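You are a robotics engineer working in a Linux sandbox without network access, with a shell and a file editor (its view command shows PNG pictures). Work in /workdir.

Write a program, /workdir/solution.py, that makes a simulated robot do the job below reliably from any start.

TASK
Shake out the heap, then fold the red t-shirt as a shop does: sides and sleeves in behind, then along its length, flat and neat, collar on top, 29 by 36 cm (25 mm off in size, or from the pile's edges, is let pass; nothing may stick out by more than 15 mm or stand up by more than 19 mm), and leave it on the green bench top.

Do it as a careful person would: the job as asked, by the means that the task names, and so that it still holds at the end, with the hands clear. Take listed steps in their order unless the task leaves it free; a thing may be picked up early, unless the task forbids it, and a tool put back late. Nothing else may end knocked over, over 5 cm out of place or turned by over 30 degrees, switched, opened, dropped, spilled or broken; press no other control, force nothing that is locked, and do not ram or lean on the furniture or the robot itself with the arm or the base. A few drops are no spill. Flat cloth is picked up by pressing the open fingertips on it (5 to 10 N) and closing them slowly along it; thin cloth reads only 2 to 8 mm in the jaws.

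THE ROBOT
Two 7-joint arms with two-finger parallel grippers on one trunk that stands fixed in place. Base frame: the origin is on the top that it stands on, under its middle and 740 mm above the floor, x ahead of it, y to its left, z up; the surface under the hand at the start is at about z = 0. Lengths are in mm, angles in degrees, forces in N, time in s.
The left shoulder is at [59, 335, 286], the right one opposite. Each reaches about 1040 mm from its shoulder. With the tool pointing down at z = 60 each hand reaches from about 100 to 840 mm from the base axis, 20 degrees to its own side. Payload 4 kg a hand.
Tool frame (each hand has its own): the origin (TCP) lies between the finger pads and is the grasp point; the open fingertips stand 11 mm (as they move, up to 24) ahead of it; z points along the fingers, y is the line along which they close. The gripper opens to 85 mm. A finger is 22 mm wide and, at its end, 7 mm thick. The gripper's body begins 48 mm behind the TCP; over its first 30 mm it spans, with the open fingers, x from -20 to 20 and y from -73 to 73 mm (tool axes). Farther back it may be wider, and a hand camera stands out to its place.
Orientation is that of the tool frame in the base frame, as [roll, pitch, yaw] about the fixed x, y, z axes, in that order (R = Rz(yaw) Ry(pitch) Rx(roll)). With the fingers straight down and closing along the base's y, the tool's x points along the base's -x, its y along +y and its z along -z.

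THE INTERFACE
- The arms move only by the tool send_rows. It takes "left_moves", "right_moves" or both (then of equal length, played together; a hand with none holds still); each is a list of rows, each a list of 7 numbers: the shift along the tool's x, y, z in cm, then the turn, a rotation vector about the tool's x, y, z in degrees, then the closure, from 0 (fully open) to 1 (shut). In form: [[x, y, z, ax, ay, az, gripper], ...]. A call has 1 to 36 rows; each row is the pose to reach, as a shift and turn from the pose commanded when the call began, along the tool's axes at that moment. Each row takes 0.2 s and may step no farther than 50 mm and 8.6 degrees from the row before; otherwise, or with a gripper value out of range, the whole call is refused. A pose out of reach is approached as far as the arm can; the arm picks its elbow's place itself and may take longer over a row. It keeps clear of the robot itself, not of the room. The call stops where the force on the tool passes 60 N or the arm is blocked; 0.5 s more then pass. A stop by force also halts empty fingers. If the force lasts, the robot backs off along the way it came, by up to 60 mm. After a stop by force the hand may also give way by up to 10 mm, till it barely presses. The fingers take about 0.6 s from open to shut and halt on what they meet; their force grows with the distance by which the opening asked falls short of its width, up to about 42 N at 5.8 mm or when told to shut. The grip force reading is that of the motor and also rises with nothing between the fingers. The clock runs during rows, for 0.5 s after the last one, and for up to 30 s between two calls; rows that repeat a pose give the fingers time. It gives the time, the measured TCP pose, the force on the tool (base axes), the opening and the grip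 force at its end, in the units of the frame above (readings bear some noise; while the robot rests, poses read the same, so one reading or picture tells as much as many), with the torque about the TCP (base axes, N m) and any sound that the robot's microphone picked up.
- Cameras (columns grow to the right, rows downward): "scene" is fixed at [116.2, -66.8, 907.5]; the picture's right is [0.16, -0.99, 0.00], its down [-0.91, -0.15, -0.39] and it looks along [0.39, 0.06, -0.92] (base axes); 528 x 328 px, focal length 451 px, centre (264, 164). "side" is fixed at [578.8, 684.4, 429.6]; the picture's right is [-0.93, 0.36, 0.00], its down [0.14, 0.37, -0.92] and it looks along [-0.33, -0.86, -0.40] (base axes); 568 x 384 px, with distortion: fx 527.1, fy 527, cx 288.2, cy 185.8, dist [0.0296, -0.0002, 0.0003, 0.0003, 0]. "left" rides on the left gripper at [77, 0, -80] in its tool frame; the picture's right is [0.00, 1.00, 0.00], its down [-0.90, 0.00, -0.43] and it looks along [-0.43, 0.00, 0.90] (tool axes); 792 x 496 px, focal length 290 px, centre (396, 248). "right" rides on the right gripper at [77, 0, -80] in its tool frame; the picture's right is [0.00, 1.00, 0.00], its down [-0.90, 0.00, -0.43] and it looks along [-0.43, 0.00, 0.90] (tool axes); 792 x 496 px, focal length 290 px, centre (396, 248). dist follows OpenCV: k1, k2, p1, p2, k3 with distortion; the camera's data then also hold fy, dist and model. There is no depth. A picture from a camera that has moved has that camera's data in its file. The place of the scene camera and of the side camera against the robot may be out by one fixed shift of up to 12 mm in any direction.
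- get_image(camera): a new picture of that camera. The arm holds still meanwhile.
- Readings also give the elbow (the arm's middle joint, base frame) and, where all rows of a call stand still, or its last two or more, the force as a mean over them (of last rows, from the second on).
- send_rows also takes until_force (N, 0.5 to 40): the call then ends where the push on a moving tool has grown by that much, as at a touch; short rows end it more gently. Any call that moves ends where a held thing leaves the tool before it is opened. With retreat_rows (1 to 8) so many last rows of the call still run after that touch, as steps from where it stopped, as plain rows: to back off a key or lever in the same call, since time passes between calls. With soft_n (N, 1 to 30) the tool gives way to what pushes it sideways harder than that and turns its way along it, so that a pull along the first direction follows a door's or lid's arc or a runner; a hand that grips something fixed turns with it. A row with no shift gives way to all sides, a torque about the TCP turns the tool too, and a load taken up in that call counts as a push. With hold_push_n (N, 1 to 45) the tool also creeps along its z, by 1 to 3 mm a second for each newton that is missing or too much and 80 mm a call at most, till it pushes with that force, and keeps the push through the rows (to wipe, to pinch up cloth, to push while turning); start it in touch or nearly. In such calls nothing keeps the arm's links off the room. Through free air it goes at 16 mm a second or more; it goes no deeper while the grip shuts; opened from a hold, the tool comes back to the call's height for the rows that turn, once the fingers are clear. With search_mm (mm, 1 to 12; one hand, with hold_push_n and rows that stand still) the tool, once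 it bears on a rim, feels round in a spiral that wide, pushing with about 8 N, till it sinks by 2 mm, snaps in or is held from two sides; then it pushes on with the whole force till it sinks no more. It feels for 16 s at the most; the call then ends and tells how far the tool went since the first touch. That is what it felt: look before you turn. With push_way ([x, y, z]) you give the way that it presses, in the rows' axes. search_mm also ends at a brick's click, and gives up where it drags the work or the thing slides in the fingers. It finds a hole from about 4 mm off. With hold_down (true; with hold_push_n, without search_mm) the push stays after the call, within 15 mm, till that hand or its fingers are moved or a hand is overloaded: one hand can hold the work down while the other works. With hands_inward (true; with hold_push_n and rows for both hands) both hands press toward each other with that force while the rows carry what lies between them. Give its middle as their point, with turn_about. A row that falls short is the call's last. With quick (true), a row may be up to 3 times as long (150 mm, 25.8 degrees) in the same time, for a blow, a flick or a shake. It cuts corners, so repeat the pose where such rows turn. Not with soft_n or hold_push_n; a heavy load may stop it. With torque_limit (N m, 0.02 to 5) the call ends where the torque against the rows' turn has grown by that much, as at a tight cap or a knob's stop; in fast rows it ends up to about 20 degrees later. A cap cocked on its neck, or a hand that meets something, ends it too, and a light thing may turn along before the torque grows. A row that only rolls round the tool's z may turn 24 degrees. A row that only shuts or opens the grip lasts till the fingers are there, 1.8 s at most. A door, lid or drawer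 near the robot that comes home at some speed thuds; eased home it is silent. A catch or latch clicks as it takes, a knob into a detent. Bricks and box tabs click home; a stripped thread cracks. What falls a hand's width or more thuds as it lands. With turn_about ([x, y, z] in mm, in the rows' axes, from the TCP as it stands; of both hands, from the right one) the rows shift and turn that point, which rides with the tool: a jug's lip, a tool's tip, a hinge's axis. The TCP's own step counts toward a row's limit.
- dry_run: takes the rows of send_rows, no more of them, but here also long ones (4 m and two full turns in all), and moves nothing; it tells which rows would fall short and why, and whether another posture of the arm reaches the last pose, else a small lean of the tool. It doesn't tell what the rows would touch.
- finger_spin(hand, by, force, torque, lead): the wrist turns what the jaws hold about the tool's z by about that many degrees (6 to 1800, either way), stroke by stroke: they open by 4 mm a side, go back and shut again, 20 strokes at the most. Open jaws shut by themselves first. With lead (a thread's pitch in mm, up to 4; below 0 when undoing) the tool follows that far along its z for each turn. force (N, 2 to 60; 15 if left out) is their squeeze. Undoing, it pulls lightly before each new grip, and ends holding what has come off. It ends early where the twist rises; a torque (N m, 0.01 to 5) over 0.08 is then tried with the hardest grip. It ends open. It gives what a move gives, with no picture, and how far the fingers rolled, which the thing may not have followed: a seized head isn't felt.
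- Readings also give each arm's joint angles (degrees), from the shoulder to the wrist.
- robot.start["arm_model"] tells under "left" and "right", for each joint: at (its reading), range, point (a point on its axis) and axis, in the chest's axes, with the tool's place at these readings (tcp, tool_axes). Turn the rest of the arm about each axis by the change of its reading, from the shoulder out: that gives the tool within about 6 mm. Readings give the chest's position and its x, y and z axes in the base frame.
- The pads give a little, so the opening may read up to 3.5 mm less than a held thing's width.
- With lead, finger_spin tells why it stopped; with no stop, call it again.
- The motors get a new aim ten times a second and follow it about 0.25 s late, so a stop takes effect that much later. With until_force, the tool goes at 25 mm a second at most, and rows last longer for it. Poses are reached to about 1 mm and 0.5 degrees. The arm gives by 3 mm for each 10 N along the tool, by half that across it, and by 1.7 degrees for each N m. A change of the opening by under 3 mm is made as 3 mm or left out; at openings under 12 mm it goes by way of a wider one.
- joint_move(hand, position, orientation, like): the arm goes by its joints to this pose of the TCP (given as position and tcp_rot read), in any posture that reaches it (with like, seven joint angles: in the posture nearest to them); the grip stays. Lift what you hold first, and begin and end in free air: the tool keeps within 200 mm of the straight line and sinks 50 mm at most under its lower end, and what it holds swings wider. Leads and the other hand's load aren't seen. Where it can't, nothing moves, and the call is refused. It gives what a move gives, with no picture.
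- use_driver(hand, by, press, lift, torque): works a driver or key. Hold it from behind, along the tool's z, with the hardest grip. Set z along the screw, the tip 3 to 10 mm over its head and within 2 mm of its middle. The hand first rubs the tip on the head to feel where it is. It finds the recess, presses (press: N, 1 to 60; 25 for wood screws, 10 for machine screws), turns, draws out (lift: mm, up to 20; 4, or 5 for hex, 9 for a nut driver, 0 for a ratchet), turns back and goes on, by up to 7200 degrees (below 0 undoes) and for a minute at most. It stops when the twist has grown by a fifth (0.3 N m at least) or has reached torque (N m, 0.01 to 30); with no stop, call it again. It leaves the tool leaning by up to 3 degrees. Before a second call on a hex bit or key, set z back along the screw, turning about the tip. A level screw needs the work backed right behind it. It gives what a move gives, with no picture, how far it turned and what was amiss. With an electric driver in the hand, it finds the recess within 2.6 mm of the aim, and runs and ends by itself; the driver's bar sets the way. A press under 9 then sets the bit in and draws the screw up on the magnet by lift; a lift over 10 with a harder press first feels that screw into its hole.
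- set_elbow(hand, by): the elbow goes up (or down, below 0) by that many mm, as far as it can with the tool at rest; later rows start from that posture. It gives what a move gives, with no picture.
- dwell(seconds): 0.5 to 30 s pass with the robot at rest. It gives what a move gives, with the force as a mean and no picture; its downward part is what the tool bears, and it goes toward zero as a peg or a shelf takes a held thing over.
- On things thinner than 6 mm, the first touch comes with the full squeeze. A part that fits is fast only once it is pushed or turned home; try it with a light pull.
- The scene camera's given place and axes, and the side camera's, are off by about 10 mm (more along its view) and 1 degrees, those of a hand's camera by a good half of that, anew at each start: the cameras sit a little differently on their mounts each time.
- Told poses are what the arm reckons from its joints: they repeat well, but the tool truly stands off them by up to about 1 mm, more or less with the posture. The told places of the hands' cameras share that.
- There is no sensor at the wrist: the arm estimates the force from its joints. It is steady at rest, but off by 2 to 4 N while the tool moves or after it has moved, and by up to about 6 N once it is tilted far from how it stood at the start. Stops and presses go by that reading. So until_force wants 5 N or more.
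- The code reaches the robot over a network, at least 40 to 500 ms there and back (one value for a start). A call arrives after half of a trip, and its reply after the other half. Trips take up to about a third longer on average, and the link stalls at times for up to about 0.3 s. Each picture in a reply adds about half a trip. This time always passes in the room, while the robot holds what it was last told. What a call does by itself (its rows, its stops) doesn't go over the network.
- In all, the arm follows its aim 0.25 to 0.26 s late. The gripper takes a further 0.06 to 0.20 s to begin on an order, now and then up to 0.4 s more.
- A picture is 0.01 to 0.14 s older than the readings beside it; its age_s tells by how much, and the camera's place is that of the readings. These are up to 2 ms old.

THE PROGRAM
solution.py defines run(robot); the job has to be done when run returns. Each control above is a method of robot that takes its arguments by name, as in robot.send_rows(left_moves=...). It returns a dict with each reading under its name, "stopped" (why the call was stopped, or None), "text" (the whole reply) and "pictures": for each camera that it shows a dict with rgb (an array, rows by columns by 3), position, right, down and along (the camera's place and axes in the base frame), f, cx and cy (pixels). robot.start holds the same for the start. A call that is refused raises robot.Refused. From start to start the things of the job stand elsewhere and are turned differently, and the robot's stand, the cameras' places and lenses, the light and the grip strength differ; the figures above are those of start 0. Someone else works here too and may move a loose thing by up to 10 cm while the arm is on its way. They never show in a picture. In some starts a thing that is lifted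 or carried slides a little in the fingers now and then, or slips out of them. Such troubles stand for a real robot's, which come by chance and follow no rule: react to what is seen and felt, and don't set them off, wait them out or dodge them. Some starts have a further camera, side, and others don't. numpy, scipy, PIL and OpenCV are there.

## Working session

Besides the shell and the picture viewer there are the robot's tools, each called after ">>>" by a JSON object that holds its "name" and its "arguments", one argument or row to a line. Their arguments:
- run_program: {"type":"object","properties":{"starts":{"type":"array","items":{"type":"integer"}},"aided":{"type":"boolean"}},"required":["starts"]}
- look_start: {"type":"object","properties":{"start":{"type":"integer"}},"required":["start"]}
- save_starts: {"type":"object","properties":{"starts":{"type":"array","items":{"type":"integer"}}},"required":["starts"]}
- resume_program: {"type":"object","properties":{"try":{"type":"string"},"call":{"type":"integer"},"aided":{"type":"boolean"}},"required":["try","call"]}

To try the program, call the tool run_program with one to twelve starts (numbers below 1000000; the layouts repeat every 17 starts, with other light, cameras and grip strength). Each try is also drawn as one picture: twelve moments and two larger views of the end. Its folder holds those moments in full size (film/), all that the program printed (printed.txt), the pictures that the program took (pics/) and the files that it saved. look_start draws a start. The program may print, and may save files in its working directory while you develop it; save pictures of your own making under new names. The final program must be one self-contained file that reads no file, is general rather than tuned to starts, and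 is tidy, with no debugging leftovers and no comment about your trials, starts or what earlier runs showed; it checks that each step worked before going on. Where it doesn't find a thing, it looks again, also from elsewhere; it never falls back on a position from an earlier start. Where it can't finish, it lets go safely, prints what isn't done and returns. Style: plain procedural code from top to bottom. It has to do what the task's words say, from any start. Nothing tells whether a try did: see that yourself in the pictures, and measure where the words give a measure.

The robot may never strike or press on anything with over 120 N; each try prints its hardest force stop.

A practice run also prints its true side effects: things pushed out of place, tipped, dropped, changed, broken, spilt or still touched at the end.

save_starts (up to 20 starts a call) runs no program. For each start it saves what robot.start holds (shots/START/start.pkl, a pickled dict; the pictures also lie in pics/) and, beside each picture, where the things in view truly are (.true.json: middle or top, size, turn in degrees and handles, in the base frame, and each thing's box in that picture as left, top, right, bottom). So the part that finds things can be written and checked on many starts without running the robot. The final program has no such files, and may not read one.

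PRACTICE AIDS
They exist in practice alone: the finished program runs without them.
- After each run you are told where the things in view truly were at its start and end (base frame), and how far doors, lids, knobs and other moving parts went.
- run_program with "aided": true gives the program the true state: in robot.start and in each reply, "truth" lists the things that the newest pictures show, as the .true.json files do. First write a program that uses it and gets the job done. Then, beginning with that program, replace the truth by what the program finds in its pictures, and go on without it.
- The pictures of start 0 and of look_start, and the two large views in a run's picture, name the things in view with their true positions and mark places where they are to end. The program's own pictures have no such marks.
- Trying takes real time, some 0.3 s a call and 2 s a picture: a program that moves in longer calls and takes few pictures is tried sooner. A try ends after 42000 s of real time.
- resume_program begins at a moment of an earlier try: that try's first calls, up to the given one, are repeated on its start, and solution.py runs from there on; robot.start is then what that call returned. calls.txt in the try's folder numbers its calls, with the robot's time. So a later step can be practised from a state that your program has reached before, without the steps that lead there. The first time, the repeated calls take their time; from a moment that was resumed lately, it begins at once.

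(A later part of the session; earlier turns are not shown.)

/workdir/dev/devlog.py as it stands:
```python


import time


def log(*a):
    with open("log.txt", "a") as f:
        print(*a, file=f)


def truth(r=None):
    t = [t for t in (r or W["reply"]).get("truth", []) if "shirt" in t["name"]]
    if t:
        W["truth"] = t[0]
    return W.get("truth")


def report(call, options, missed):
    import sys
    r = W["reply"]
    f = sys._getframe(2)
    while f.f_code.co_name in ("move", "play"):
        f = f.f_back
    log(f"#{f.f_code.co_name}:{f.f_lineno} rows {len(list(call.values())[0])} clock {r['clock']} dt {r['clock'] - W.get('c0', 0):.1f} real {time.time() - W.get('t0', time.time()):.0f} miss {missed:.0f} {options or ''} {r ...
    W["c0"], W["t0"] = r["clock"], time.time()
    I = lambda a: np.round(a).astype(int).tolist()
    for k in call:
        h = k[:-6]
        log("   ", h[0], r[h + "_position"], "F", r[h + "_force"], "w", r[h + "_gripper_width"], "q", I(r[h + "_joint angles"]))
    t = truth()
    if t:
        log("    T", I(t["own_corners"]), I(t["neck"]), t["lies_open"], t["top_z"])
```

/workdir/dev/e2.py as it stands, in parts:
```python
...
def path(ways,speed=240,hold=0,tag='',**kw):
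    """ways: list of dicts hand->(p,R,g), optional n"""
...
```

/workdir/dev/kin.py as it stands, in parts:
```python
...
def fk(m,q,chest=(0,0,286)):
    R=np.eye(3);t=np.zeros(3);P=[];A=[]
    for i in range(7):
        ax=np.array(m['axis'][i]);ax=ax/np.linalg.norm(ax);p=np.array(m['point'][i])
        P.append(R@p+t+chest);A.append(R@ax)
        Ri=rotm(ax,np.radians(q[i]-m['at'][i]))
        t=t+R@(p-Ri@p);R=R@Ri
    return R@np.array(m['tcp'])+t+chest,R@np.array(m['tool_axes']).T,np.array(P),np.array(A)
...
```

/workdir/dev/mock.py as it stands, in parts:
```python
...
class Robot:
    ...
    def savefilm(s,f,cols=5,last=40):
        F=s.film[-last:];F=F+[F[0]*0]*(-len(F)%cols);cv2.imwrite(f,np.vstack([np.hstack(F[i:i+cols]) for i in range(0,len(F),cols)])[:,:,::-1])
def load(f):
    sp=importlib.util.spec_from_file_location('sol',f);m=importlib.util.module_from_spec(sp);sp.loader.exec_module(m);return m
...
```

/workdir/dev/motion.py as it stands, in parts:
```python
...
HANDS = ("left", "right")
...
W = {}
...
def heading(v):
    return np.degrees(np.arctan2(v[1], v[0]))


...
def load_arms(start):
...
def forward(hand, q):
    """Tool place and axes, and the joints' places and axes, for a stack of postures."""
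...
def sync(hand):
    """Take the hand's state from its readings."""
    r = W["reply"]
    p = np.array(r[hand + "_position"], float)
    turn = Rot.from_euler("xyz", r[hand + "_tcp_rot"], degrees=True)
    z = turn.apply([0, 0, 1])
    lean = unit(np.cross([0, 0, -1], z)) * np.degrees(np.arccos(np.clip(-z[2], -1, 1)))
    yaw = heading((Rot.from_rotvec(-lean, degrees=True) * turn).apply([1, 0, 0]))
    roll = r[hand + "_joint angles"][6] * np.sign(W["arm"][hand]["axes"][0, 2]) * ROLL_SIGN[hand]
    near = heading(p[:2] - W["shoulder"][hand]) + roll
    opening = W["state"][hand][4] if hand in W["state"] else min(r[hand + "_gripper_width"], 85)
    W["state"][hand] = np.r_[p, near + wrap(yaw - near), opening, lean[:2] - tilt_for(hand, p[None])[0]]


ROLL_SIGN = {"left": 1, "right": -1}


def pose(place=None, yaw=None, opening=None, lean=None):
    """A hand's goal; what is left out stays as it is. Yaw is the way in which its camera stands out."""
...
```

```bash
cd /workdir; cat dev/cloth.py
```

```text
import numpy as np,cv2
from scipy.spatial import Delaunay
from jit import *
f4=lambda a:np.ascontiguousarray(np.c_[a,np.zeros(len(a))],np.float32)
@jit
def boxes(x:V,v:V,el:I,k:int,n:int,lo:V,hi:V,vm:float,dt:float,pad:float):
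    for e in range(n):
        a=1e9;b=-1e9
        for j in range(k):
            i=el[e*k+j];p=x[i];q=p+(v[i]-vm)*dt
            a=min(a,min(p,q));b=max(b,max(p,q))
        lo[e]=a-pad;hi[e]=b+pad
@jit
def sweep(lo:V,hi:V,kl:F,kh:F,ids:I,n:int,ne:int,nt:int,el:I,rest:V,out:I,cap:int):
    m=0
    for a in range(n):
        la=lo[a];ha=hi[a];top=kh[a];ia=ids[a]
        for b in range(a+1,n):
            if kl[b]>top:break
            if anylt(min(ha-lo[b],hi[b]-la),0.0):continue
            ib=ids[b];p=ia;q=ib
            if ne>0:
                i0=el[p*2];i1=el[p*2+1];j0=el[q*2];j1=el[q*2+1]
                if i0==j0 or i0==j1 or i1==j0 or i1==j1:continue
                i2=j0;i3=j1
            else:
                if p<nt:p=ib;q=ia
                if p<nt or q>=nt:continue
                i0=p-nt;i1=el[q*3];i2=el[q*3+1];i3=el[q*3+2]
                if i0==i1 or i0==i2 or i0==i3:continue
            if m<cap:
                out[m*4]=i0;out[m*4+1]=i1;out[m*4+2]=i2;out[m*4+3]=i3;m+=1
    return m
@jit
def narrow(x:V,v:V,gh:I,c:I,n:int,ee:int,ci:I,cw:V,cn:V,m:int,cap:int,h:float,dt:float):
    for k in range(n):
        i0=c[k*4];i1=c[k*4+1];i2=c[k*4+2];i3=c[k*4+3]
        if ee>0:
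            d1=x[i1]-x[i0];d2=x[i3]-x[i2];r=x[i0]-x[i2]
            a=dot(d1,d1);e=dot(d2,d2);b=dot(d1,d2);f=dot(d2,r);g=dot(d1,r);den=a*e-b*b+1.0
            s=(b*f-g*e)/den
            if s<-0.05 or s>1.05:continue
            t=(a*f-b*g)/den
            if t<-0.05 or t>1.05:continue
            s=min(max(s,0.0),1.0);t=min(max((b*s+f)/e,0.0),1.0);s=min(max((b*t-g)/a,0.0),1.0)
            w0=1.0-s;w1=s;w2=t-1.0;w3=-t;nn=r+d1*s-d2*t
        else:
            d1=x[i2]-x[i1];d2=x[i3]-x[i1];r=x[i0]-x[i1]
            a=dot(d1,d1);e=dot(d2,d2);b=dot(d1,d2);f=dot(d2,r);g=dot(d1,r);den=a*e-b*b+0.001
            s=(g*e-b*f)/den;t=(a*f-b*g)/den
            if min(min(s,t),1.0-s-t)<-0.25:continue
            if s<0.0:s=0.0;t=min(max(f/e,0.0),1.0)
            elif t<0.0:t=0.0;s=min(max(g/a,0.0),1.0)
            elif s+t>1.0:t=min(max((f-g-b+a)/(a+e-b-b),0.0),1.0);s=1.0-t
            w0=1.0;w1=s+t-1.0;w2=-s;w3=-t;nn=r-d1*s-d2*t
        dd=sqrt(dot(nn,nn)+1e-9);nn=nn/dd
        vr=dot(nn,v[i0]*w0+v[i1]*w1+v[i2]*w2+v[i3]*w3)
        if dd+min(vr,0.0)*dt*1.5>h+1.5:continue
        if m<cap:
            ci[m*4]=i0;ci[m*4+1]=i1;ci[m*4+2]=i2;ci[m*4+3]=i3
            cw[m*4]=w0;cw[m*4+1]=w1;cw[m*4+2]=w2;cw[m*4+3]=w3;cn[m]=nn;m+=1
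    return m
@jit
def untangle(x:V,lo:V,hi:V,kl:F,kh:F,ids:I,n:int,nt:int,T:I,ed:I,eo:I,gh:I,G:V):
    m=0
    for a in range(n):
        la=lo[a];ha=hi[a];top=kh[a];ia=ids[a]
        for b in range(a+1,n):
            if kl[b]>top:break
            if anylt(min(ha-lo[b],hi[b]-la),0.0):continue
            p=ia;q=ids[b]
            if p<nt:p=q;q=ia
            if p<nt or q>=nt:continue
            p-=nt;i0=ed[p*2];i1=ed[p*2+1];j0=T[q*3];j1=T[q*3+1];j2=T[q*3+2]
            if i0==j0 or i0==j1 or i0==j2 or i1==j0 or i1==j1 or i1==j2:continue
            d1=x[j1]-x[j0];d2=x[j2]-x[j0];nn=cross(d1,d2);r=x[i0]-x[j0];E=x[i1]-x[i0];en=dot(E,nn)
            t=-dot(r,nn)/(en+1e-9)
            if t<0.0 or t>1.0:continue
            r=r+E*t;k=dot(nn,nn)+1e-9;s=dot(cross(r,d2),nn)/k;u=dot(cross(d1,r),nn)/k
            if min(min(s,u),1.0-s-u)<0.0:continue
            m+=1;gh[i0]=4;gh[i1]=4;gh[j0]=4;gh[j1]=4;gh[j2]=4;g=0.0
            for j in range(2):
                if eo[p*2+j]>=0:
                    o=x[eo[p*2+j]]-x[i0];M=cross(E,o);R=cross(nn,M);R=R/sqrt(dot(R,R)+1e-9)
                    if dot(cross(E,R),M)<0.0:R=-R
                    g+=R-nn*dot(E,R)/(en+1e-9)
            g=g/sqrt(dot(g,g)+1.0)
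            G[i0]+=g*(1.0-t);G[i1]+=g*t;G[j0]-=g*(1.0-s-u);G[j1]-=g*s;G[j2]-=g*u
    return m
@jit
def sub(x:V,v:V,xp:V,w:V,nr:V,n:int,ed:I,el:F,ne:int,be:I,bw:V,nb:int,ci:I,cw:V,cn:V,nc:int,pl:V,pd:F,npl:int,sp:V,sv:V,sr:F,si:I,ns:int,steps:int,dt:float,h:float,muc:float,mut:float,comp:float,drag:float,damp:float):
    for it in range(steps):
        for i in range(n):
            u=v[i];xp[i]=x[i]
            if w[i]>0.0:
                un=dot(u,nr[i])
                u=u*(1.0-damp*dt)+vec(0,0,-9810)*dt-nr[i]*un*min((abs(un)+300.0)*drag*dt,0.5)
            x[i]=x[i]+u*dt
        for k in range(nb):
            i0=be[k*4];i1=be[k*4+1];i2=be[k*4+2];i3=be[k*4+3]
            b=bw[k*2];w0=lane(b,0);w1=lane(b,1);w2=lane(b,2);w3=lane(b,3)
            d=(x[i0]*w0+x[i1]*w1+x[i2]*w2+x[i3]*w3)*bw[k*2+1]
            d=d+(d-(xp[i0]*w0+xp[i1]*w1+xp[i2]*w2+xp[i3]*w3)*bw[k*2+1])*20.0
            x[i0]-=d*w0*w[i0];x[i1]-=d*w1*w[i1];x[i2]-=d*w2*w[i2];x[i3]-=d*w3*w[i3]
        for k in range(ne):
            i0=ed[k*2];i1=ed[k*2+1];d=x[i1]-x[i0];w0=w[i0];w1=w[i1]
            e=1.0-el[k]*rsqrt(dot(d,d)+1e-6)
            d=d*(max(e,0.0)+min(e,0.0)*comp)/(w0+w1+1e-6)
            x[i0]+=d*w0;x[i1]-=d*w1
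        for k in range(nc):
            i0=ci[k*4];i1=ci[k*4+1];i2=ci[k*4+2];i3=ci[k*4+3]
            w0=cw[k*4];w1=cw[k*4+1];w2=cw[k*4+2];w3=cw[k*4+3];nn=cn[k]
            r=x[i0]*w0+x[i1]*w1+x[i2]*w2+x[i3]*w3;e=h-dot(r,nn)
            if e>0.0:
                d=r-(xp[i0]*w0+xp[i1]*w1+xp[i2]*w2+xp[i3]*w3);un=dot(d,nn)
                e=min(e,max(max(-un,0.0)+0.05,e-h*0.4))
                d=d-nn*un
                d=(nn*e-d*min(1.0,muc*e*rsqrt(dot(d,d)+1e-12)))/(w0*w0*w[i0]+w1*w1*w[i1]+w2*w2*w[i2]+w3*w3*w[i3]+0.05)
                x[i0]+=d*w0*w[i0];x[i1]+=d*w1*w[i1];x[i2]+=d*w2*w[i2];x[i3]+=d*w3*w[i3]
        for k in range(ns):
            i=si[k*2];j=si[k*2+1];d=x[i]-sp[j]-sv[j]*dt*tofloat(it);e=sqrt(dot(d,d)+1e-6)
            if e<sr[j]:x[i]+=d*min(sr[j]-e,1.0)/e*w[i]
        for i in range(n):
            p=x[i]
            if w[i]>0.0:
                for k in range(npl):
                    nn=pl[k];e=pd[k]-dot(p,nn)
                    if e>0.0:
                        d=p-xp[i];d=d-nn*dot(d,nn)
                        p=p+nn*e-d*min(1.0,mut*e*rsqrt(dot(d,d)+1e-12))
                x[i]=p
            v[i]=(p-xp[i])/dt
@jit
def near(x:V,n:int,sp:V,sr:F,m:int,out:I,cap:int,pad:float):
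    c=0
    for j in range(m):
        p=sp[j];r=sr[j]+pad;r=r*r
        for i in range(n):
            d=x[i]-p
            if dot(d,d)<r and c<cap:out[c*2]=i;out[c*2+1]=j;c+=1
    return c
@jit
def normals(x:V,n:int,t:I,nt:int,nr:V):
    for i in range(n):nr[i]=0.0
    for k in range(nt):
        a=t[k*3];b=t[k*3+1];c=t[k*3+2];d=cross(x[b]-x[a],x[c]-x[a]);nr[a]+=d;nr[b]+=d;nr[c]+=d
    for i in range(n):nr[i]=nr[i]/sqrt(dot(nr[i],nr[i])+1.0)
@jit
def raster(p:V,col:V,t:I,nt:int,img:V,zb:F,W:int,H:int):
    for k in range(nt):
        a=p[t[k*3]];b=p[t[k*3+1]];c=p[t[k*3+2]]
        lo=min(a,min(b,c));hi=max(a,max(b,c))
        if lane(lo,2)<=0.0:continue
        lo=max(lo+0.999,0.0);ar=lane(cross(b-a,c-a),2)
        if abs(ar)<1e-6:continue
        x0=toint(min(lane(lo,0),9999.0));x1=toint(max(min(lane(hi,0)+1.0,tofloat(W)),0.0));y0=toint(min(lane(lo,1),9999.0));y1=toint(max(min(lane(hi,1)+1.0,tofloat(H)),0.0))
        for y in range(y0,y1):
            for x in range(x0,x1):
                q=vec(1,0,0)*tofloat(x)+vec(0,1,0)*tofloat(y)
                u=lane(cross(b-q,c-q),2)/ar;s=lane(cross(c-q,a-q),2)/ar;r=1.0-u-s
                if min(u,min(s,r))<-1e-4:continue
                z=lane(a*u+b*s+c*r,2);o=y*W+x
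                if z>zb[o]:zb[o]=z;img[o]=col[t[k*3]]*u+col[t[k*3+1]]*s+col[t[k*3+2]]*r
ICM=3.
SHAPE=dict(hem=240,pit=(240,430),cuff_lo=(345,400),cuff_hi=(410,560),sho=(225,645),neck=(85,690),front=90,back=25)
def mesh(S=SHAPE,res=26):
    half=[(S['hem'],0),S['pit'],S['cuff_lo'],S['cuff_hi'],S['sho'],S['neck']];joined=[1,1,0,1,1]
    pts={};P=[];T=[];side=[]
    for face,dep in((1,S['front']),(-1,S['back'])):
        b=[];sh=[]
        for i in range(5):
            a,c=np.array(half[i],float),np.array(half[i+1],float);n=max(1,round(np.linalg.norm(c-a)/res))
            for k in range(n):b.append(a+(c-a)*k/n);sh.append(bool(joined[i]) or k==0)
        b.append(np.array(half[5],float));sh.append(True)
        n=max(3,round(np.pi*(S['neck'][0]+dep)/2/res))
        nk=[np.array([S['neck'][0]*np.cos(t),S['neck'][1]-dep*np.sin(t)]) for t in np.linspace(0,np.pi,n+1)[1:-1]]
        n=round(2*S['hem']/res);hm=[np.array([t,0.]) for t in np.linspace(-S['hem'],S['hem'],n+1)[1:-1]]
        B=np.array(b+nk+[q*[-1,1] for q in b[::-1]]+hm);sh=sh+[False]*len(nk)+sh[::-1]+[False]*len(hm)
        poly=B.astype(np.float32).reshape(-1,1,2)
        G=[(x+(j%2)*res/2+face*res/4,y) for j,y in enumerate(np.arange(res*.85,800,res*.866)) for x in np.arange(-20,20)*res]
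        G=[g for g in G if cv2.pointPolygonTest(poly,(float(g[0]),float(g[1])),True)>res*.55]
        Q=np.vstack([B,G]);sh+=[False]*len(G);ids=[]
        for q,s in zip(Q,sh):
            k=(round(q[0],1),round(q[1],1),0 if s else face)
            if k not in pts:pts[k]=len(P);P.append([q[0],q[1],k[2]])
            ids.append(pts[k])
        for t in Delaunay(Q).simplices:
            c=Q[t].mean(0);u,v=Q[t[1]]-Q[t[0]],Q[t[2]]-Q[t[0]];ar=u[0]*v[1]-u[1]*v[0]
            if abs(ar)>10 and cv2.pointPolygonTest(poly,(float(c[0]),float(c[1])),False)>0:
                T.append([ids[i] for i in (t if ar>0 else t[::-1])]);side.append(face)
    return np.array(P,float),np.array(T,np.int32),np.array(side)
class Cloth:
    def __init__(s,S=SHAPE,bend=0.004,h=2.6,muc=.4,mut=.6,comp=.15,drag=.0015,damp=.6):
        s.S=S;s.P,s.T,s.side=mesh(S);P=s.P;s.n=n=len(P);s.par=(h,muc,mut,comp,drag,damp);s.h=h
        E={}
        for k,t in enumerate(s.T):
            for i in range(3):E.setdefault(tuple(sorted((t[i],t[(i+1)%3]))),[]).append((t[(i+2)%3],s.side[k]))
        rng=np.random.default_rng(0);keys=list(E);rng.shuffle(keys)
        s.ed=np.array(keys,np.int32);s.el=np.linalg.norm(P[s.ed[:,0],:2]-P[s.ed[:,1],:2],axis=1).astype(np.float32)
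        be=[];bw=[];s.eo=np.array([([a for a,g in E[tuple(k)]]+[-1])[:2] for k in keys],np.int32);s.gh=np.zeros(n,np.int32);s.k=0;s.nx=0
        for k in keys:
            for f in(1,-1):
                o=[a for a,g in E[tuple(k)] if g==f]
                if len(o)==2:
                    i=[*k,*o];w=np.linalg.svd(np.c_[P[i,:2]-P[i,:2].mean(0),np.ones(4)].T)[2][-1];be.append(i);bw+=[w,[bend]*4]
        s.be=np.array(be,np.int32);s.bw=np.array(bw,np.float32)
        s.x=f4(P*[1,1,h*.6]+[0,0,5]);s.v=s.x*0;s.xp=s.x*0;s.nr=s.x*0;s.w=np.ones((n,4),np.float32)
        s.rest=f4(P*[1,1,40]);s.pl=f4(np.array([[0,0,1.]]));s.pd=np.array([h/2],np.float32)
        s.cap=120000;s.ce=np.zeros(s.cap*4,np.int32);s.cv=s.ce.copy();s.ci=s.ce.copy();s.cw=np.zeros((s.cap*4,4),np.float32);s.cn=np.zeros((s.cap,4),np.float32);s.si=np.zeros(20000,np.int32)
        s.vi=np.arange(n,dtype=np.int32);at=lambda x,y:int(np.linalg.norm(P[:,:2]-[x,y],axis=1).argmin())
        s.corners=[at(-S['hem'],0),at(S['hem'],0),at(*S['cuff_hi']),at(-S['cuff_hi'][0],S['cuff_hi'][1])];s.neck=at(0,S['neck'][1]-S['back'])
    def box(s,el,k,vm):
        n=el.size//k;lo=np.zeros((n,4),np.float32);hi=lo.copy();boxes(s.x,s.v,el,k,n,lo,hi,vm,.024,s.h/2+1.2);return lo,hi
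    def step(s,pin=None,goal=None,sp=None,sv=None,sr=None):
        "20 ms"
        vm=s.v.mean(0);ax=int(s.x.std(0).argmax());s.w[:]=1
        if pin is not None and len(pin):s.w[pin]=0;s.v[pin,:3]=(goal-s.x[pin,:3])/.02
        def sw(lo,hi,ne,nt,el,out):
            o=np.argsort(lo[:,ax]).astype(np.int32);lo=lo[o];hi=hi[o]
            return sweep(lo,hi,lo[:,ax].copy(),hi[:,ax].copy(),o,len(o),ne,nt,el,s.rest,out,s.cap)
        e=s.box(s.ed,2,vm);ne=sw(*e,1,0,s.ed,s.ce);a,b=s.box(s.T,3,vm),s.box(s.vi,1,vm);s.k+=1
        if s.nx or s.k%5==0:
            lo,hi=np.vstack([a[0],e[0]])+np.float32(s.h/2+1.1),np.vstack([a[1],e[1]])-np.float32(s.h/2+1.1);o=np.argsort(lo[:,ax]).astype(np.int32);lo=lo[o];hi=hi[o];G=s.x*0;s.gh=np.maximum(s.gh-2,0)
            s.nx=untangle(s.x,lo,hi,lo[:,ax].copy(),hi[:,ax].copy(),o,len(o),len(s.T),s.T,s.ed,s.eo,s.gh,G)
            if s.nx:G/=np.maximum(1,np.linalg.norm(G,axis=1))[:,None];s.x+=G*s.w*np.float32(ICM)
            else:s.gh[:]=0
        nv=sw(np.vstack([a[0],b[0]]),np.vstack([a[1],b[1]]),0,len(s.T),s.T,s.cv)
        normals(s.x,s.n,s.T,len(s.T),s.nr)
        if sp is None:sp=sv=f4(np.zeros((1,3)));sr=np.zeros(1,np.float32)
        ns=near(s.x,s.n,sp,sr,len(sr),s.si,10000,25.)
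        for k in range(4):
            m=narrow(s.x,s.v,s.gh,s.cv,nv,0,s.ci,s.cw,s.cn,0,s.cap,s.h,.005);m=narrow(s.x,s.v,s.gh,s.ce,ne,1,s.ci,s.cw,s.cn,m,s.cap,s.h,.005)
            sub(s.x,s.v,s.xp,s.w,s.nr,s.n,s.ed,s.el,len(s.el),s.be,s.bw,len(s.be),s.ci,s.cw,s.cn,m,s.pl,s.pd,len(s.pd),sp+sv*np.float32(k*.005),sv,sr,s.si,ns,5,.001,*s.par)
        s.stat=(ne,nv,m,s.nx)
def draw(cam,X,col,T,img=None,zb=None,size=(400,400)):
    if img is None:img=np.zeros((size[1],size[0],4),np.float32)+np.float32([70,110,70,0]);zb=np.zeros(img.shape[:2],np.float32)
    d=X-cam['position'];z=d@cam['along'];iz=np.where(z>15,1/np.maximum(z,15),-1)
    raster(f4(np.c_[cam['cx']+cam['f']*(d@cam['right'])*iz,cam['cy']+cam['f']*(d@cam['down'])*iz,iz]),f4(col),np.ascontiguousarray(T,np.int32),len(T),img,zb,img.shape[1],img.shape[0])
    return img,zb
def soup(c,tint=False):
    X=c.x[c.T.ravel(),:3].astype(float);n=np.cross(X[1::3]-X[::3],X[2::3]-X[::3]);n/=np.linalg.norm(n,axis=1)[:,None]+1e-9
    sh=.5+.5*np.abs(n@[.3,.25,.92]);base=np.where((c.side[:,None]<0)&tint,[200,120,50],[175,62,52])
    return X,np.repeat(base*sh[:,None],3,0),np.arange(len(X)).reshape(-1,3)
if __name__=='__main__':
    import time,sys
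    rows=[]
    for bend in(.002,.005,.012):
        c=Cloth(bend=bend);print(c.n,len(c.T));t0=time.time();ims=[]
        def shot(top):
            m=c.x[:,:3].mean(0)
            cam=dict(position=np.array([m[0],m[1],3000]),right=np.array([1,0,0]),down=np.array([0,-1,0]),along=np.array([0,0,-1])) if top else dict(position=np.array([m[0],m[1]-3000,450]),right=np.array([1,0,0]),down=np.array([0,0,-1]),along=np.array([0,1,0]))
            ims.append(draw({**cam,'f':900,'cx':130,'cy':150},*soup(c,True),size=(260,300))[0][:,:,2::-1])
        def go(i,p,T):
            a=c.x[i,:3].copy();n=int(T/.02)
            for k in range(n):c.step(np.array(i),a+(p-a.mean(0))*(k+1)/n)
        shot(1);i=np.argsort(np.linalg.norm(c.P[:,:2]-[60,300],axis=1))[:3]
        go(i,[60,300,600],2.5);go(i,[60,300,600],1);shot(0);print(c.stat);go(i,[60,300,100],2.5)
        for k in range(50):c.step()
        shot(1);print('heap',np.ptp(c.x,axis=0),c.stat,np.abs(c.v).max())
        i=[c.corners[0]];go(i,[0,300,950],3.5);go(i,[0,300,950],1.5);shot(0);print('hang',c.x[c.corners,2],c.stat)
        go(i,[800,300,20],4);shot(1);print((time.time()-t0)/16);rows.append(np.hstack(ims))
    cv2.imwrite('/workdir/v/a.png',np.vstack(rows).astype(np.uint8))
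```

```bash
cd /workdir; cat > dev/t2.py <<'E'
import sys,pickle;sys.path.insert(0,'dev')
from motion import *
import kin
np.set_printoptions(precision=1,suppress=True)
for n in range(17):
    d=pickle.load(open(f'shots/{n}/start.pkl','rb'))
    W.update(reply=d,state={});load_arms(d)
    o=[]
    for h in HANDS:
        sync(h);q=np.array(d[h+'_joint angles']);p,r,j,a=forward(h,q[None])
        q2=q+[10,5,-20,10,30,-10,40];p2,r2,_,_=forward(h,q2[None]);pk,rk,_,_=kin.fk(d['arm_model'][h],q2)
        o.append(f"{h[0]} st {W['state'][h][3:]} az {heading(p[0,:2]-W['shoulder'][h]):.0f} J7 {q[6]} ax7 {a[0,6]} e {np.abs(p2-pk).max():.1f} {np.abs(r2-rk).max():.2f}")
    print(n,*o)
print(W['arm']['left']['axes'],W['arm']['right']['axes'])
E
python3 dev/t2.py
```

```text
0 l st [-180.   85.    0.    0.] az -19 J7 140.8 ax7 [ 0. -0. -1.] e 0.1 0.00 r st [-179.9   85.    -0.     0. ] az 10 J7 148.7 ax7 [-0.  0.  1.] e 0.1 0.00
1 l st [-180.1   85.    -0.     0. ] az -0 J7 153.2 ax7 [ 0.  0. -1.] e 0.2 0.00 r st [-180.1   85.    -0.    -0.1] az 34 J7 137.9 ax7 [-0.  0.  1.] e 0.2 0.00
2 l st [-180.1   85.    -0.2   -0.2] az -24 J7 145.8 ax7 [ 0. -0. -1.] e 0.4 0.00 r st [-180.   85.   -0.    0.] az 13 J7 138.9 ax7 [-0. -0.  1.] e 0.4 0.00
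3 l st [180.  85.  -0.   0.] az 17 J7 -154.3 ax7 [-0. -0. -1.] e 0.3 0.00 r st [-180.   85.   -0.    0.] az 47 J7 133.4 ax7 [-0. -0.  1.] e 0.3 0.00
4 l st [-180.   85.    0.    0.] az -11 J7 142.1 ax7 [-0. -0. -1.] e 0.2 0.00 r st [-180.    85.     0.1    0. ] az 27 J7 141.2 ax7 [-0. -0.  1.] e 0.2 0.00
5 l st [180.  85.  -0.   0.] az 3 J7 -152.3 ax7 [ 0. -0. -1.] e 0.2 0.00 r st [-180.   85.   -0.    0.] az 18 J7 140.7 ax7 [0. 0. 1.] e 0.2 0.00
6 l st [-180.   85.    0.    0.] az -39 J7 137.4 ax7 [-0. -0. -1.] e 0.3 0.00 r st [-179.9   85.    -0.     0. ] az 19 J7 137.6 ax7 [ 0. -0.  1.] e 0.3 0.00
7 l st [-179.9   85.    -0.1   -0. ] az -34 J7 138.0 ax7 [-0. -0. -1.] e 0.2 0.00 r st [-180.    85.     0.    -0.1] az 17 J7 133.9 ax7 [-0. -0.  1.] e 0.2 0.00
8 l st [-180.    85.    -0.1    0.1] az -14 J7 139.1 ax7 [-0. -0. -1.] e 0.2 0.00 r st [-180.    85.     0.1   -0.1] az 26 J7 142.3 ax7 [-0. -0.  1.] e 0.2 0.00
9 l st [-179.9   85.     0.1    0.2] az -24 J7 143.7 ax7 [-0.  0. -1.] e 0.2 0.00 r st [-179.9   85.    -0.     0.1] az 4 J7 144.6 ax7 [ 0. -0.  1.] e 0.2 0.00
10 l st [-180.   85.    0.    0.] az -24 J7 146.8 ax7 [ 0. -0. -1.] e 0.5 0.00 r st [-179.9   85.    -0.     0. ] az 8 J7 149.8 ax7 [0. 0. 1.] e 0.5 0.00
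11 l st [-179.9   85.     0.     0. ] az -25 J7 142.4 ax7 [-0.  0. -1.] e 0.5 0.00 r st [-179.9   85.    -0.     0. ] az 26 J7 140.2 ax7 [-0. -0.  1.] e 0.5 0.00
12 l st [180.  85.  -0.   0.] az 34 J7 -134.3 ax7 [-0.  0. -1.] e 0.2 0.00 r st [-180.   85.   -0.    0.] az 48 J7 131.6 ax7 [-0. -0.  1.] e 0.2 0.00
13 l st [-180.    85.    -0.     0.1] az -21 J7 151.0 ax7 [-0. -0. -1.] e 0.1 0.00 r st [-180.    85.    -0.    -0.1] az 14 J7 138.5 ax7 [-0.  0.  1.] e 0.1 0.00
14 l st [-180.    85.     0.1   -0. ] az -10 J7 141.0 ax7 [-0.  0. -1.] e 0.1 0.00 r st [-180.   85.   -0.    0.] az 34 J7 141.8 ax7 [-0. -0.  1.] e 0.1 0.00
15 l st [-180.   85.    0.    0.] az -28 J7 142.2 ax7 [-0.  0. -1.] e 0.2 0.00 r st [-180.   85.   -0.    0.] az 9 J7 148.1 ax7 [-0. -0.  1.] e 0.2 0.00
16 l st [-180.   85.    0.    0.] az -21 J7 146.4 ax7 [ 0. -0. -1.] e 0.3 0.00 r st [-180.    85.    -0.1   -0. ] az 19 J7 141.4 ax7 [0. 0. 1.] e 0.3 0.00
[[ 0.   0.  -1. ]
 [-0.2  1.   0. ]
 [ 0.3  0.   1. ]
 [ 0.5  0.9 -0.2]
 [ 0.8 -0.5 -0.4]
 [ 0.6  0.8  0. ]
 [-0.   0.  -1. ]] [[ 0.   0.   1. ]
 [ 0.1  1.   0. ]
 [-0.5  0.1 -0.8]
 [-0.5  0.8  0.4]
 [-0.7 -0.6  0.3]
 [-0.6  0.8 -0. ]
 [ 0.   0.   1. ]]
```

```bash
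cd /workdir; python3 - <<'E'
s=open('dev/motion.py').read()
s=s.replace('''    roll = r[hand + "_joint angles"][6] * np.sign(W["arm"][hand]["axes"][0, 2]) * ROLL_SIGN[hand]
''','''    roll = -r[hand + "_joint angles"][6] * W["arm"][hand]["axes"][6] @ W["arm"][hand]["tool"][:, 2]
''').replace('''ROLL_SIGN = {"left": 1, "right": -1}


''','')
open('dev/motion.py','w').write(s)
s=open('dev/mock.py').read()
s=s.replace("F=s.film[-last:];","F=s.film[-last:] or [np.zeros((220,320,3),np.uint8)];")
open('dev/mock.py','w').write(s)
E
cat dev/motion.py dev/devlog.py dev/e3.py > solution.py; python3 dev/mock.py solution.py 0 0; cat loc/0_0/log.txt | cut -c1-170 | head -80
```

```text
9.8 left holds 8 at [132.0, 419.0, 0.0] spread [65.0, 45.0]
24.3 right holds 6 at [-201.0, 18.0, -0.0] spread [28.0, 45.0]
44.3 left holds 4 at [376.0, 558.0, 0.0] spread [23.0, 41.0]
68.8 left holds 18 at [-138.0, 409.0, -0.0] spread [558.0, 563.0]
clock 99 awake 81 compute 0.3 real 59
{'w': 60, 'dz': 0, 'push': 0, 'n': 6, 'shake': 1, 'last': 'hem', 'along': 0, 'in': 32}
#work:368 rows 23 clock 5.3 dt 5.3 real -0 miss 0  
    l [397.9, 259.0, 299.8] F [3.0, -0.7, -2.1] w 64.0 q [-2, 7, -15, 101, 2, 72, -3]
    r [379.8, -359.8, 329.9] F [3.0, -0.7, -0.4] w 64.0 q [-24, 3, -19, 100, 1, 78, 29]
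    T [[384, 295, 1], [332, 156, 32], [324, 211, 74], [522, 294, 1]] [359, 177, 48] 0.16 166
left [20.0, 6.0, 9.4, 101.7, -1.1, 72.4, 0.6]
right [46.5, 1.0, 53.9, 101.7, -0.9, 77.7, 32.2]
#work:374 rows 13 clock 12.0 dt 6.7 real 3 miss 0  
    l [427.9, 259.0, 299.9] F [2.3, -0.3, 1.1] w 4.3 q [19, 10, 10, 97, -2, 73, 2]
    T [[384, 297, 1], [408, 116, 16], [373, 188, 49], [523, 294, 1]] [503, 165, 65] 0.15 321
#work:379 rows 10 clock 14.7 dt 2.7 real 2 miss 0  
    l [429.8, -9.9, 619.9] F [-0.4, -1.9, -1.3] w 4.3 q [41, 15, -2, 36, 1, 100, 0]
    r [379.8, -359.8, 329.9] F [-0.9, 0.6, 1.2] w 70.0 q [46, 1, 54, 102, -1, 78, 32]
    T [[390, 1, 93], [474, -47, 238], [393, -50, 364], [491, 37, 99]] [546, -150, 417] 0.13 639
#work:381 rows 6 clock 16.6 dt 1.9 real 1 miss 0 {'quick': True} 
    l [429.7, -9.8, 619.7] F [1.7, -0.8, -3.1] w 4.3 q [41, 15, -2, 37, 1, 100, 0]
    T [[409, -42, 92], [461, -73, 237], [397, -53, 365], [481, 53, 97]] [487, -169, 406] 0.12 638
lowest 0 92.0
#work:389 rows 10 clock 19.7 dt 3.1 real 2 miss 0  
    l [429.9, 250.1, 367.9] F [2.8, -0.2, -0.5] w 4.3 q [16, 9, 5, 86, -1, 86, 31]
    T [[478, -11, 1], [264, 303, 1], [418, 171, 106], [446, 116, 3]] [549, 130, 142] 0.18 382
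pinch right 0 attempt 0 opt 0 [0. 0. 0. 0.] [472.  20.]
#pinch:303 rows 16 clock 24.0 dt 4.3 real 3 miss 0  
    r [472.4, 20.6, 18.8] F [-1.0, 0.6, 7.2] w 60.0 q [52, 51, 21, 86, -23, 46, 78]
    T [[478, -11, 1], [264, 303, 1], [415, 170, 107], [446, 116, 3]] [547, 131, 140] 0.18 382
#pinch:309 rows 11 clock 27.1 dt 3.1 real 2 miss 0  
    r [472.4, 20.6, 90.2] F [0.6, 2.0, -0.4] w 4.3 q [54, 45, 24, 84, -20, 55, 76]
    T [[487, -12, 90], [265, 303, 1], [414, 173, 107], [446, 116, 2]] [547, 132, 140] 0.17 382
#work:395 rows 16 clock 31.2 dt 4.1 real 3 miss 0  
    l [379.9, 300.0, 329.8] F [-0.3, 0.4, -0.6] w 70.0 q [13, 2, 8, 101, 0, 78, 38]
    r [430.0, -110.2, 650.1] F [-0.5, 0.3, -1.7] w 4.3 q [55, 4, 30, 44, -5, 100, 72]
    T [[438, -145, 644], [577, -132, 292], [177, -85, 1], [535, -25, 77]] [445, -20, 225] 0.21 676
#work:379 rows 12 clock 34.3 dt 3.1 real 2 miss 0  
    r [430.0, -50.4, 930.1] F [3.3, -1.0, -2.1] w 4.3 q [63, -3, 22, 36, 5, 64, -2]
    T [[439, -68, 908], [568, -78, 552], [294, -69, 133], [383, 16, 348]] [545, -58, 296] 0.14 945
#work:381 rows 6 clock 36.6 dt 2.3 real 2 miss 0 {'quick': True} 
    r [430.0, -50.4, 930.1] F [-1.6, -3.0, 3.7] w 4.3 q [65, -3, 24, 36, 6, 64, -2]
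    T [[439, -69, 911], [524, -128, 535], [297, 1, 134], [327, -2, 348]] [547, -21, 300] 0.13 945
lowest 2 134.0
#work:389 rows 11 clock 39.9 dt 3.3 real 2 miss 0  
    r [429.9, -310.2, 635.9] F [0.2, -2.4, -0.4] w 4.3 q [52, -6, 40, 55, 8, 101, 29]
    T [[412, -338, 624], [476, -425, 273], [301, -46, 1], [368, -211, 63]] [590, -273, 27] 0.21 663
pinch left 2 attempt 0 opt 0 [0. 0. 0. 0.] [315. -75.]
#pinch:303 rows 15 clock 44.0 dt 4.1 real 2 miss 0  
    l [315.2, -74.8, 18.6] F [-1.8, 2.2, 6.2] w 60.0 q [52, 45, -9, 100, 11, 36, -3]
    T [[412, -339, 624], [478, -428, 275], [301, -46, 1], [364, -216, 61]] [588, -279, 25] 0.21 663
#pinch:309 rows 11 clock 47.1 dt 3.1 real 1 miss 0  
    l [315.2, -74.8, 89.9] F [0.0, -1.0, -1.2] w 4.3 q [50, 38, -11, 97, 10, 46, -2]
    T [[412, -338, 624], [478, -421, 273], [299, -58, 105], [359, -214, 63]] [571, -273, 21] 0.21 663
#stretch:323 rows 13 clock 50.6 dt 3.5 real 2 miss 0  
    l [399.8, 290.1, 539.8] F [0.2, -2.4, 0.1] w 4.3 q [10, -3, 4, 68, 0, 101, 43]
    r [399.8, -350.1, 539.9] F [-0.3, -2.5, 0.0] w 4.3 q [51, -6, 46, 69, 7, 101, 48]
    T [[381, -381, 536], [255, -194, 192], [371, 300, 538], [504, -221, 1]] [401, 123, 164] 0.28 569
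#stretch:325 rows 1 clock 51.5 dt 0.9 real 1 miss 0  
    l [399.8, 305.1, 539.8] F [-2.2, -0.4, 1.4] w 4.3 q [9, -3, 5, 68, 0, 101, 46]
    r [399.9, -365.1, 539.9] F [-0.3, -2.5, -2.5] w 4.3 q [50, -6, 48, 69, 7, 101, 50]
    T [[380, -395, 536], [260, -191, 197], [371, 315, 539], [494, -214, 1]] [398, 127, 169] 0.28 569
#stretch:330 rows 1 clock 52.4 dt 0.9 real 0 miss 0  
    l [399.7, 322.6, 539.8] F [0.1, -1.5, 1.1] w 4.3 q [8, -3, 6, 68, 0, 101, 48]
    r [399.9, -382.6, 539.9] F [-0.8, 0.9, -1.1] w 4.3 q [50, -6, 50, 69, 7, 101, 53]
    T [[379, -412, 536], [318, -185, 192], [371, 332, 538], [486, -215, 1]] [399, 130, 176] 0.24 569
STRETCH 705 4.5 744.0
#stretch:330 rows 1 clock 53.3 dt 0.9 real 0 miss 0  
    l [399.7, 340.1, 539.8] F [-0.5, 0.6, -0.5] w 4.3 q [7, -3, 8, 68, 1, 101, 51]
    r [399.8, -400.1, 539.9] F [0.8, -1.4, -1.1] w 4.3 q [49, -6, 52, 68, 7, 101, 56]
    T [[377, -428, 536], [337, -182, 198], [373, 351, 544], [453, -224, 1]] [404, 134, 184] 0.22 569
STRETCH 740 0.1 779.0
#stretch:330 rows 1 clock 54.2 dt 0.9 real 0 miss 0  
    l [399.7, 357.6, 539.8] F [1.8, -1.4, 1.1] w 4.3 q [6, -3, 10, 68, 1, 101, 54]
    r [399.8, -417.6, 539.8] F [-2.9, 1.3, -0.4] w 4.3 q [48, -5, 55, 68, 6, 101, 60]
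    T [[375, -444, 536], [342, -177, 209], [373, 368, 545], [427, -223, 7]] [408, 136, 193] 0.18 569
STRETCH 775 4.8 812.0
#stretch:330 rows 1 clock 55.1 dt 0.9 real 0 miss 0  
    l [399.7, 375.1, 539.8] F [-2.3, -15.8, 0.2] w 4.3 q [4, -3, 11, 68, 1, 101, 57]
    r [399.8, -435.1, 539.8] F [2.0, 15.3, -0.0] w 4.3 q [47, -4, 58, 67, 5, 101, 63]
    T [[385, -467, 538], [355, -169, 224], [372, 385, 543], [440, -223, 22]] [425, 136, 207] 0.16 569
STRETCH 810 33.2 852.0
#work:399 rows 18 clock 60.3 dt 5.2 real 3 miss 0  
    l [600.1, 360.0, 40.0] F [-1.0, -3.2, 0.3] w 4.3 q [2, 48, 9, 86, -9, 47, 60]
    r [599.9, -419.9, 39.9] F [-1.0, 1.4, 1.3] w 4.3 q [17, 57, 50, 85, -48, 60, 94]
```

```bash
cd /workdir; (for n in 2 11 5; do python3 dev/mock.py solution.py $n 0 > loc/o$n.txt 2>&1; done) & (for n in 9 12; do python3 dev/mock.py solution.py $n 1 > loc/o$n.txt 2>&1; done); wait; for n in 2 11 5 9 12; do echo == $n; cat loc/o$n.txt; grep -h -E "ABORT|risk" loc/${n}_*/log.txt; done; grep -E "ABORT|risk" loc/0_0/log.txt
```

```text
== 2
9.8 left holds 8 at [136.0, 411.0, 0.0] spread [52.0, 45.0]
22.6 right holds 6 at [-216.0, 24.0, 0.0] spread [52.0, 51.0]
40.0 left holds 4 at [376.0, 558.0, 0.0] spread [23.0, 41.0]
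64.5 right holds 15 at [-11.0, 202.0, -0.0] spread [325.0, 338.0]
clock 92 awake 75 compute 0.2 real 50
risk 3
risk 4
== 11
9.8 left holds 9 at [135.0, 420.0, 0.0] spread [65.0, 45.0]
23.9 right holds 2 at [-377.0, 540.0, 0.0] spread [13.0, 0.0]
43.3 left holds 13 at [210.0, 69.0, 0.0] spread [78.0, 354.0]
65.2 left holds 3 at [388.0, 547.0, 0.0] spread [40.0, 20.0]
clock 82 awake 73 compute 0.2 real 44
risk 1
risk 153
ABORT Trouble('risk')
risk 293
ABORT Trouble('risk')
== 5

clock 0 awake 0 compute 0 real 0
Traceback (most recent call last):
  File "/workdir/dev/mock.py", line 174, in <module>
    try:m.run(r)
        ~~~~~^^^
  File "/workdir/solution.py", line 346, in run
    W["V"] = V = {513: dict(w=60, dz=0, push=0, n=6, shake=1, last="hem", along=0),
                 ~~~~~~~~~~~~~~~~~~~~~~~~~~~~~~~~~~~~~~~~~~~~~~~~~~~~~~~~~~~~~~~~~~
KeyError: 521
== 9
9.6 left holds 1 at [84.0, 630.0, -1.0] spread [0.0, 0.0]
clock 20 awake 11 compute 0.1 real 9
risk 50
ABORT Trouble('risk')
== 12
9.2 left holds 7 at [46.0, 498.0, -0.0] spread [117.0, 293.0]
22.6 right holds 7 at [-164.0, 45.0, 1.0] spread [116.0, 90.0]
40.5 left holds 16 at [326.0, 502.0, -0.0] spread [208.0, 110.0]
clock 49 awake 40 compute 0.1 real 32
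ABORT Trouble('force')
risk 23grep: loc/5_*/log.txt: No such file or directory
```

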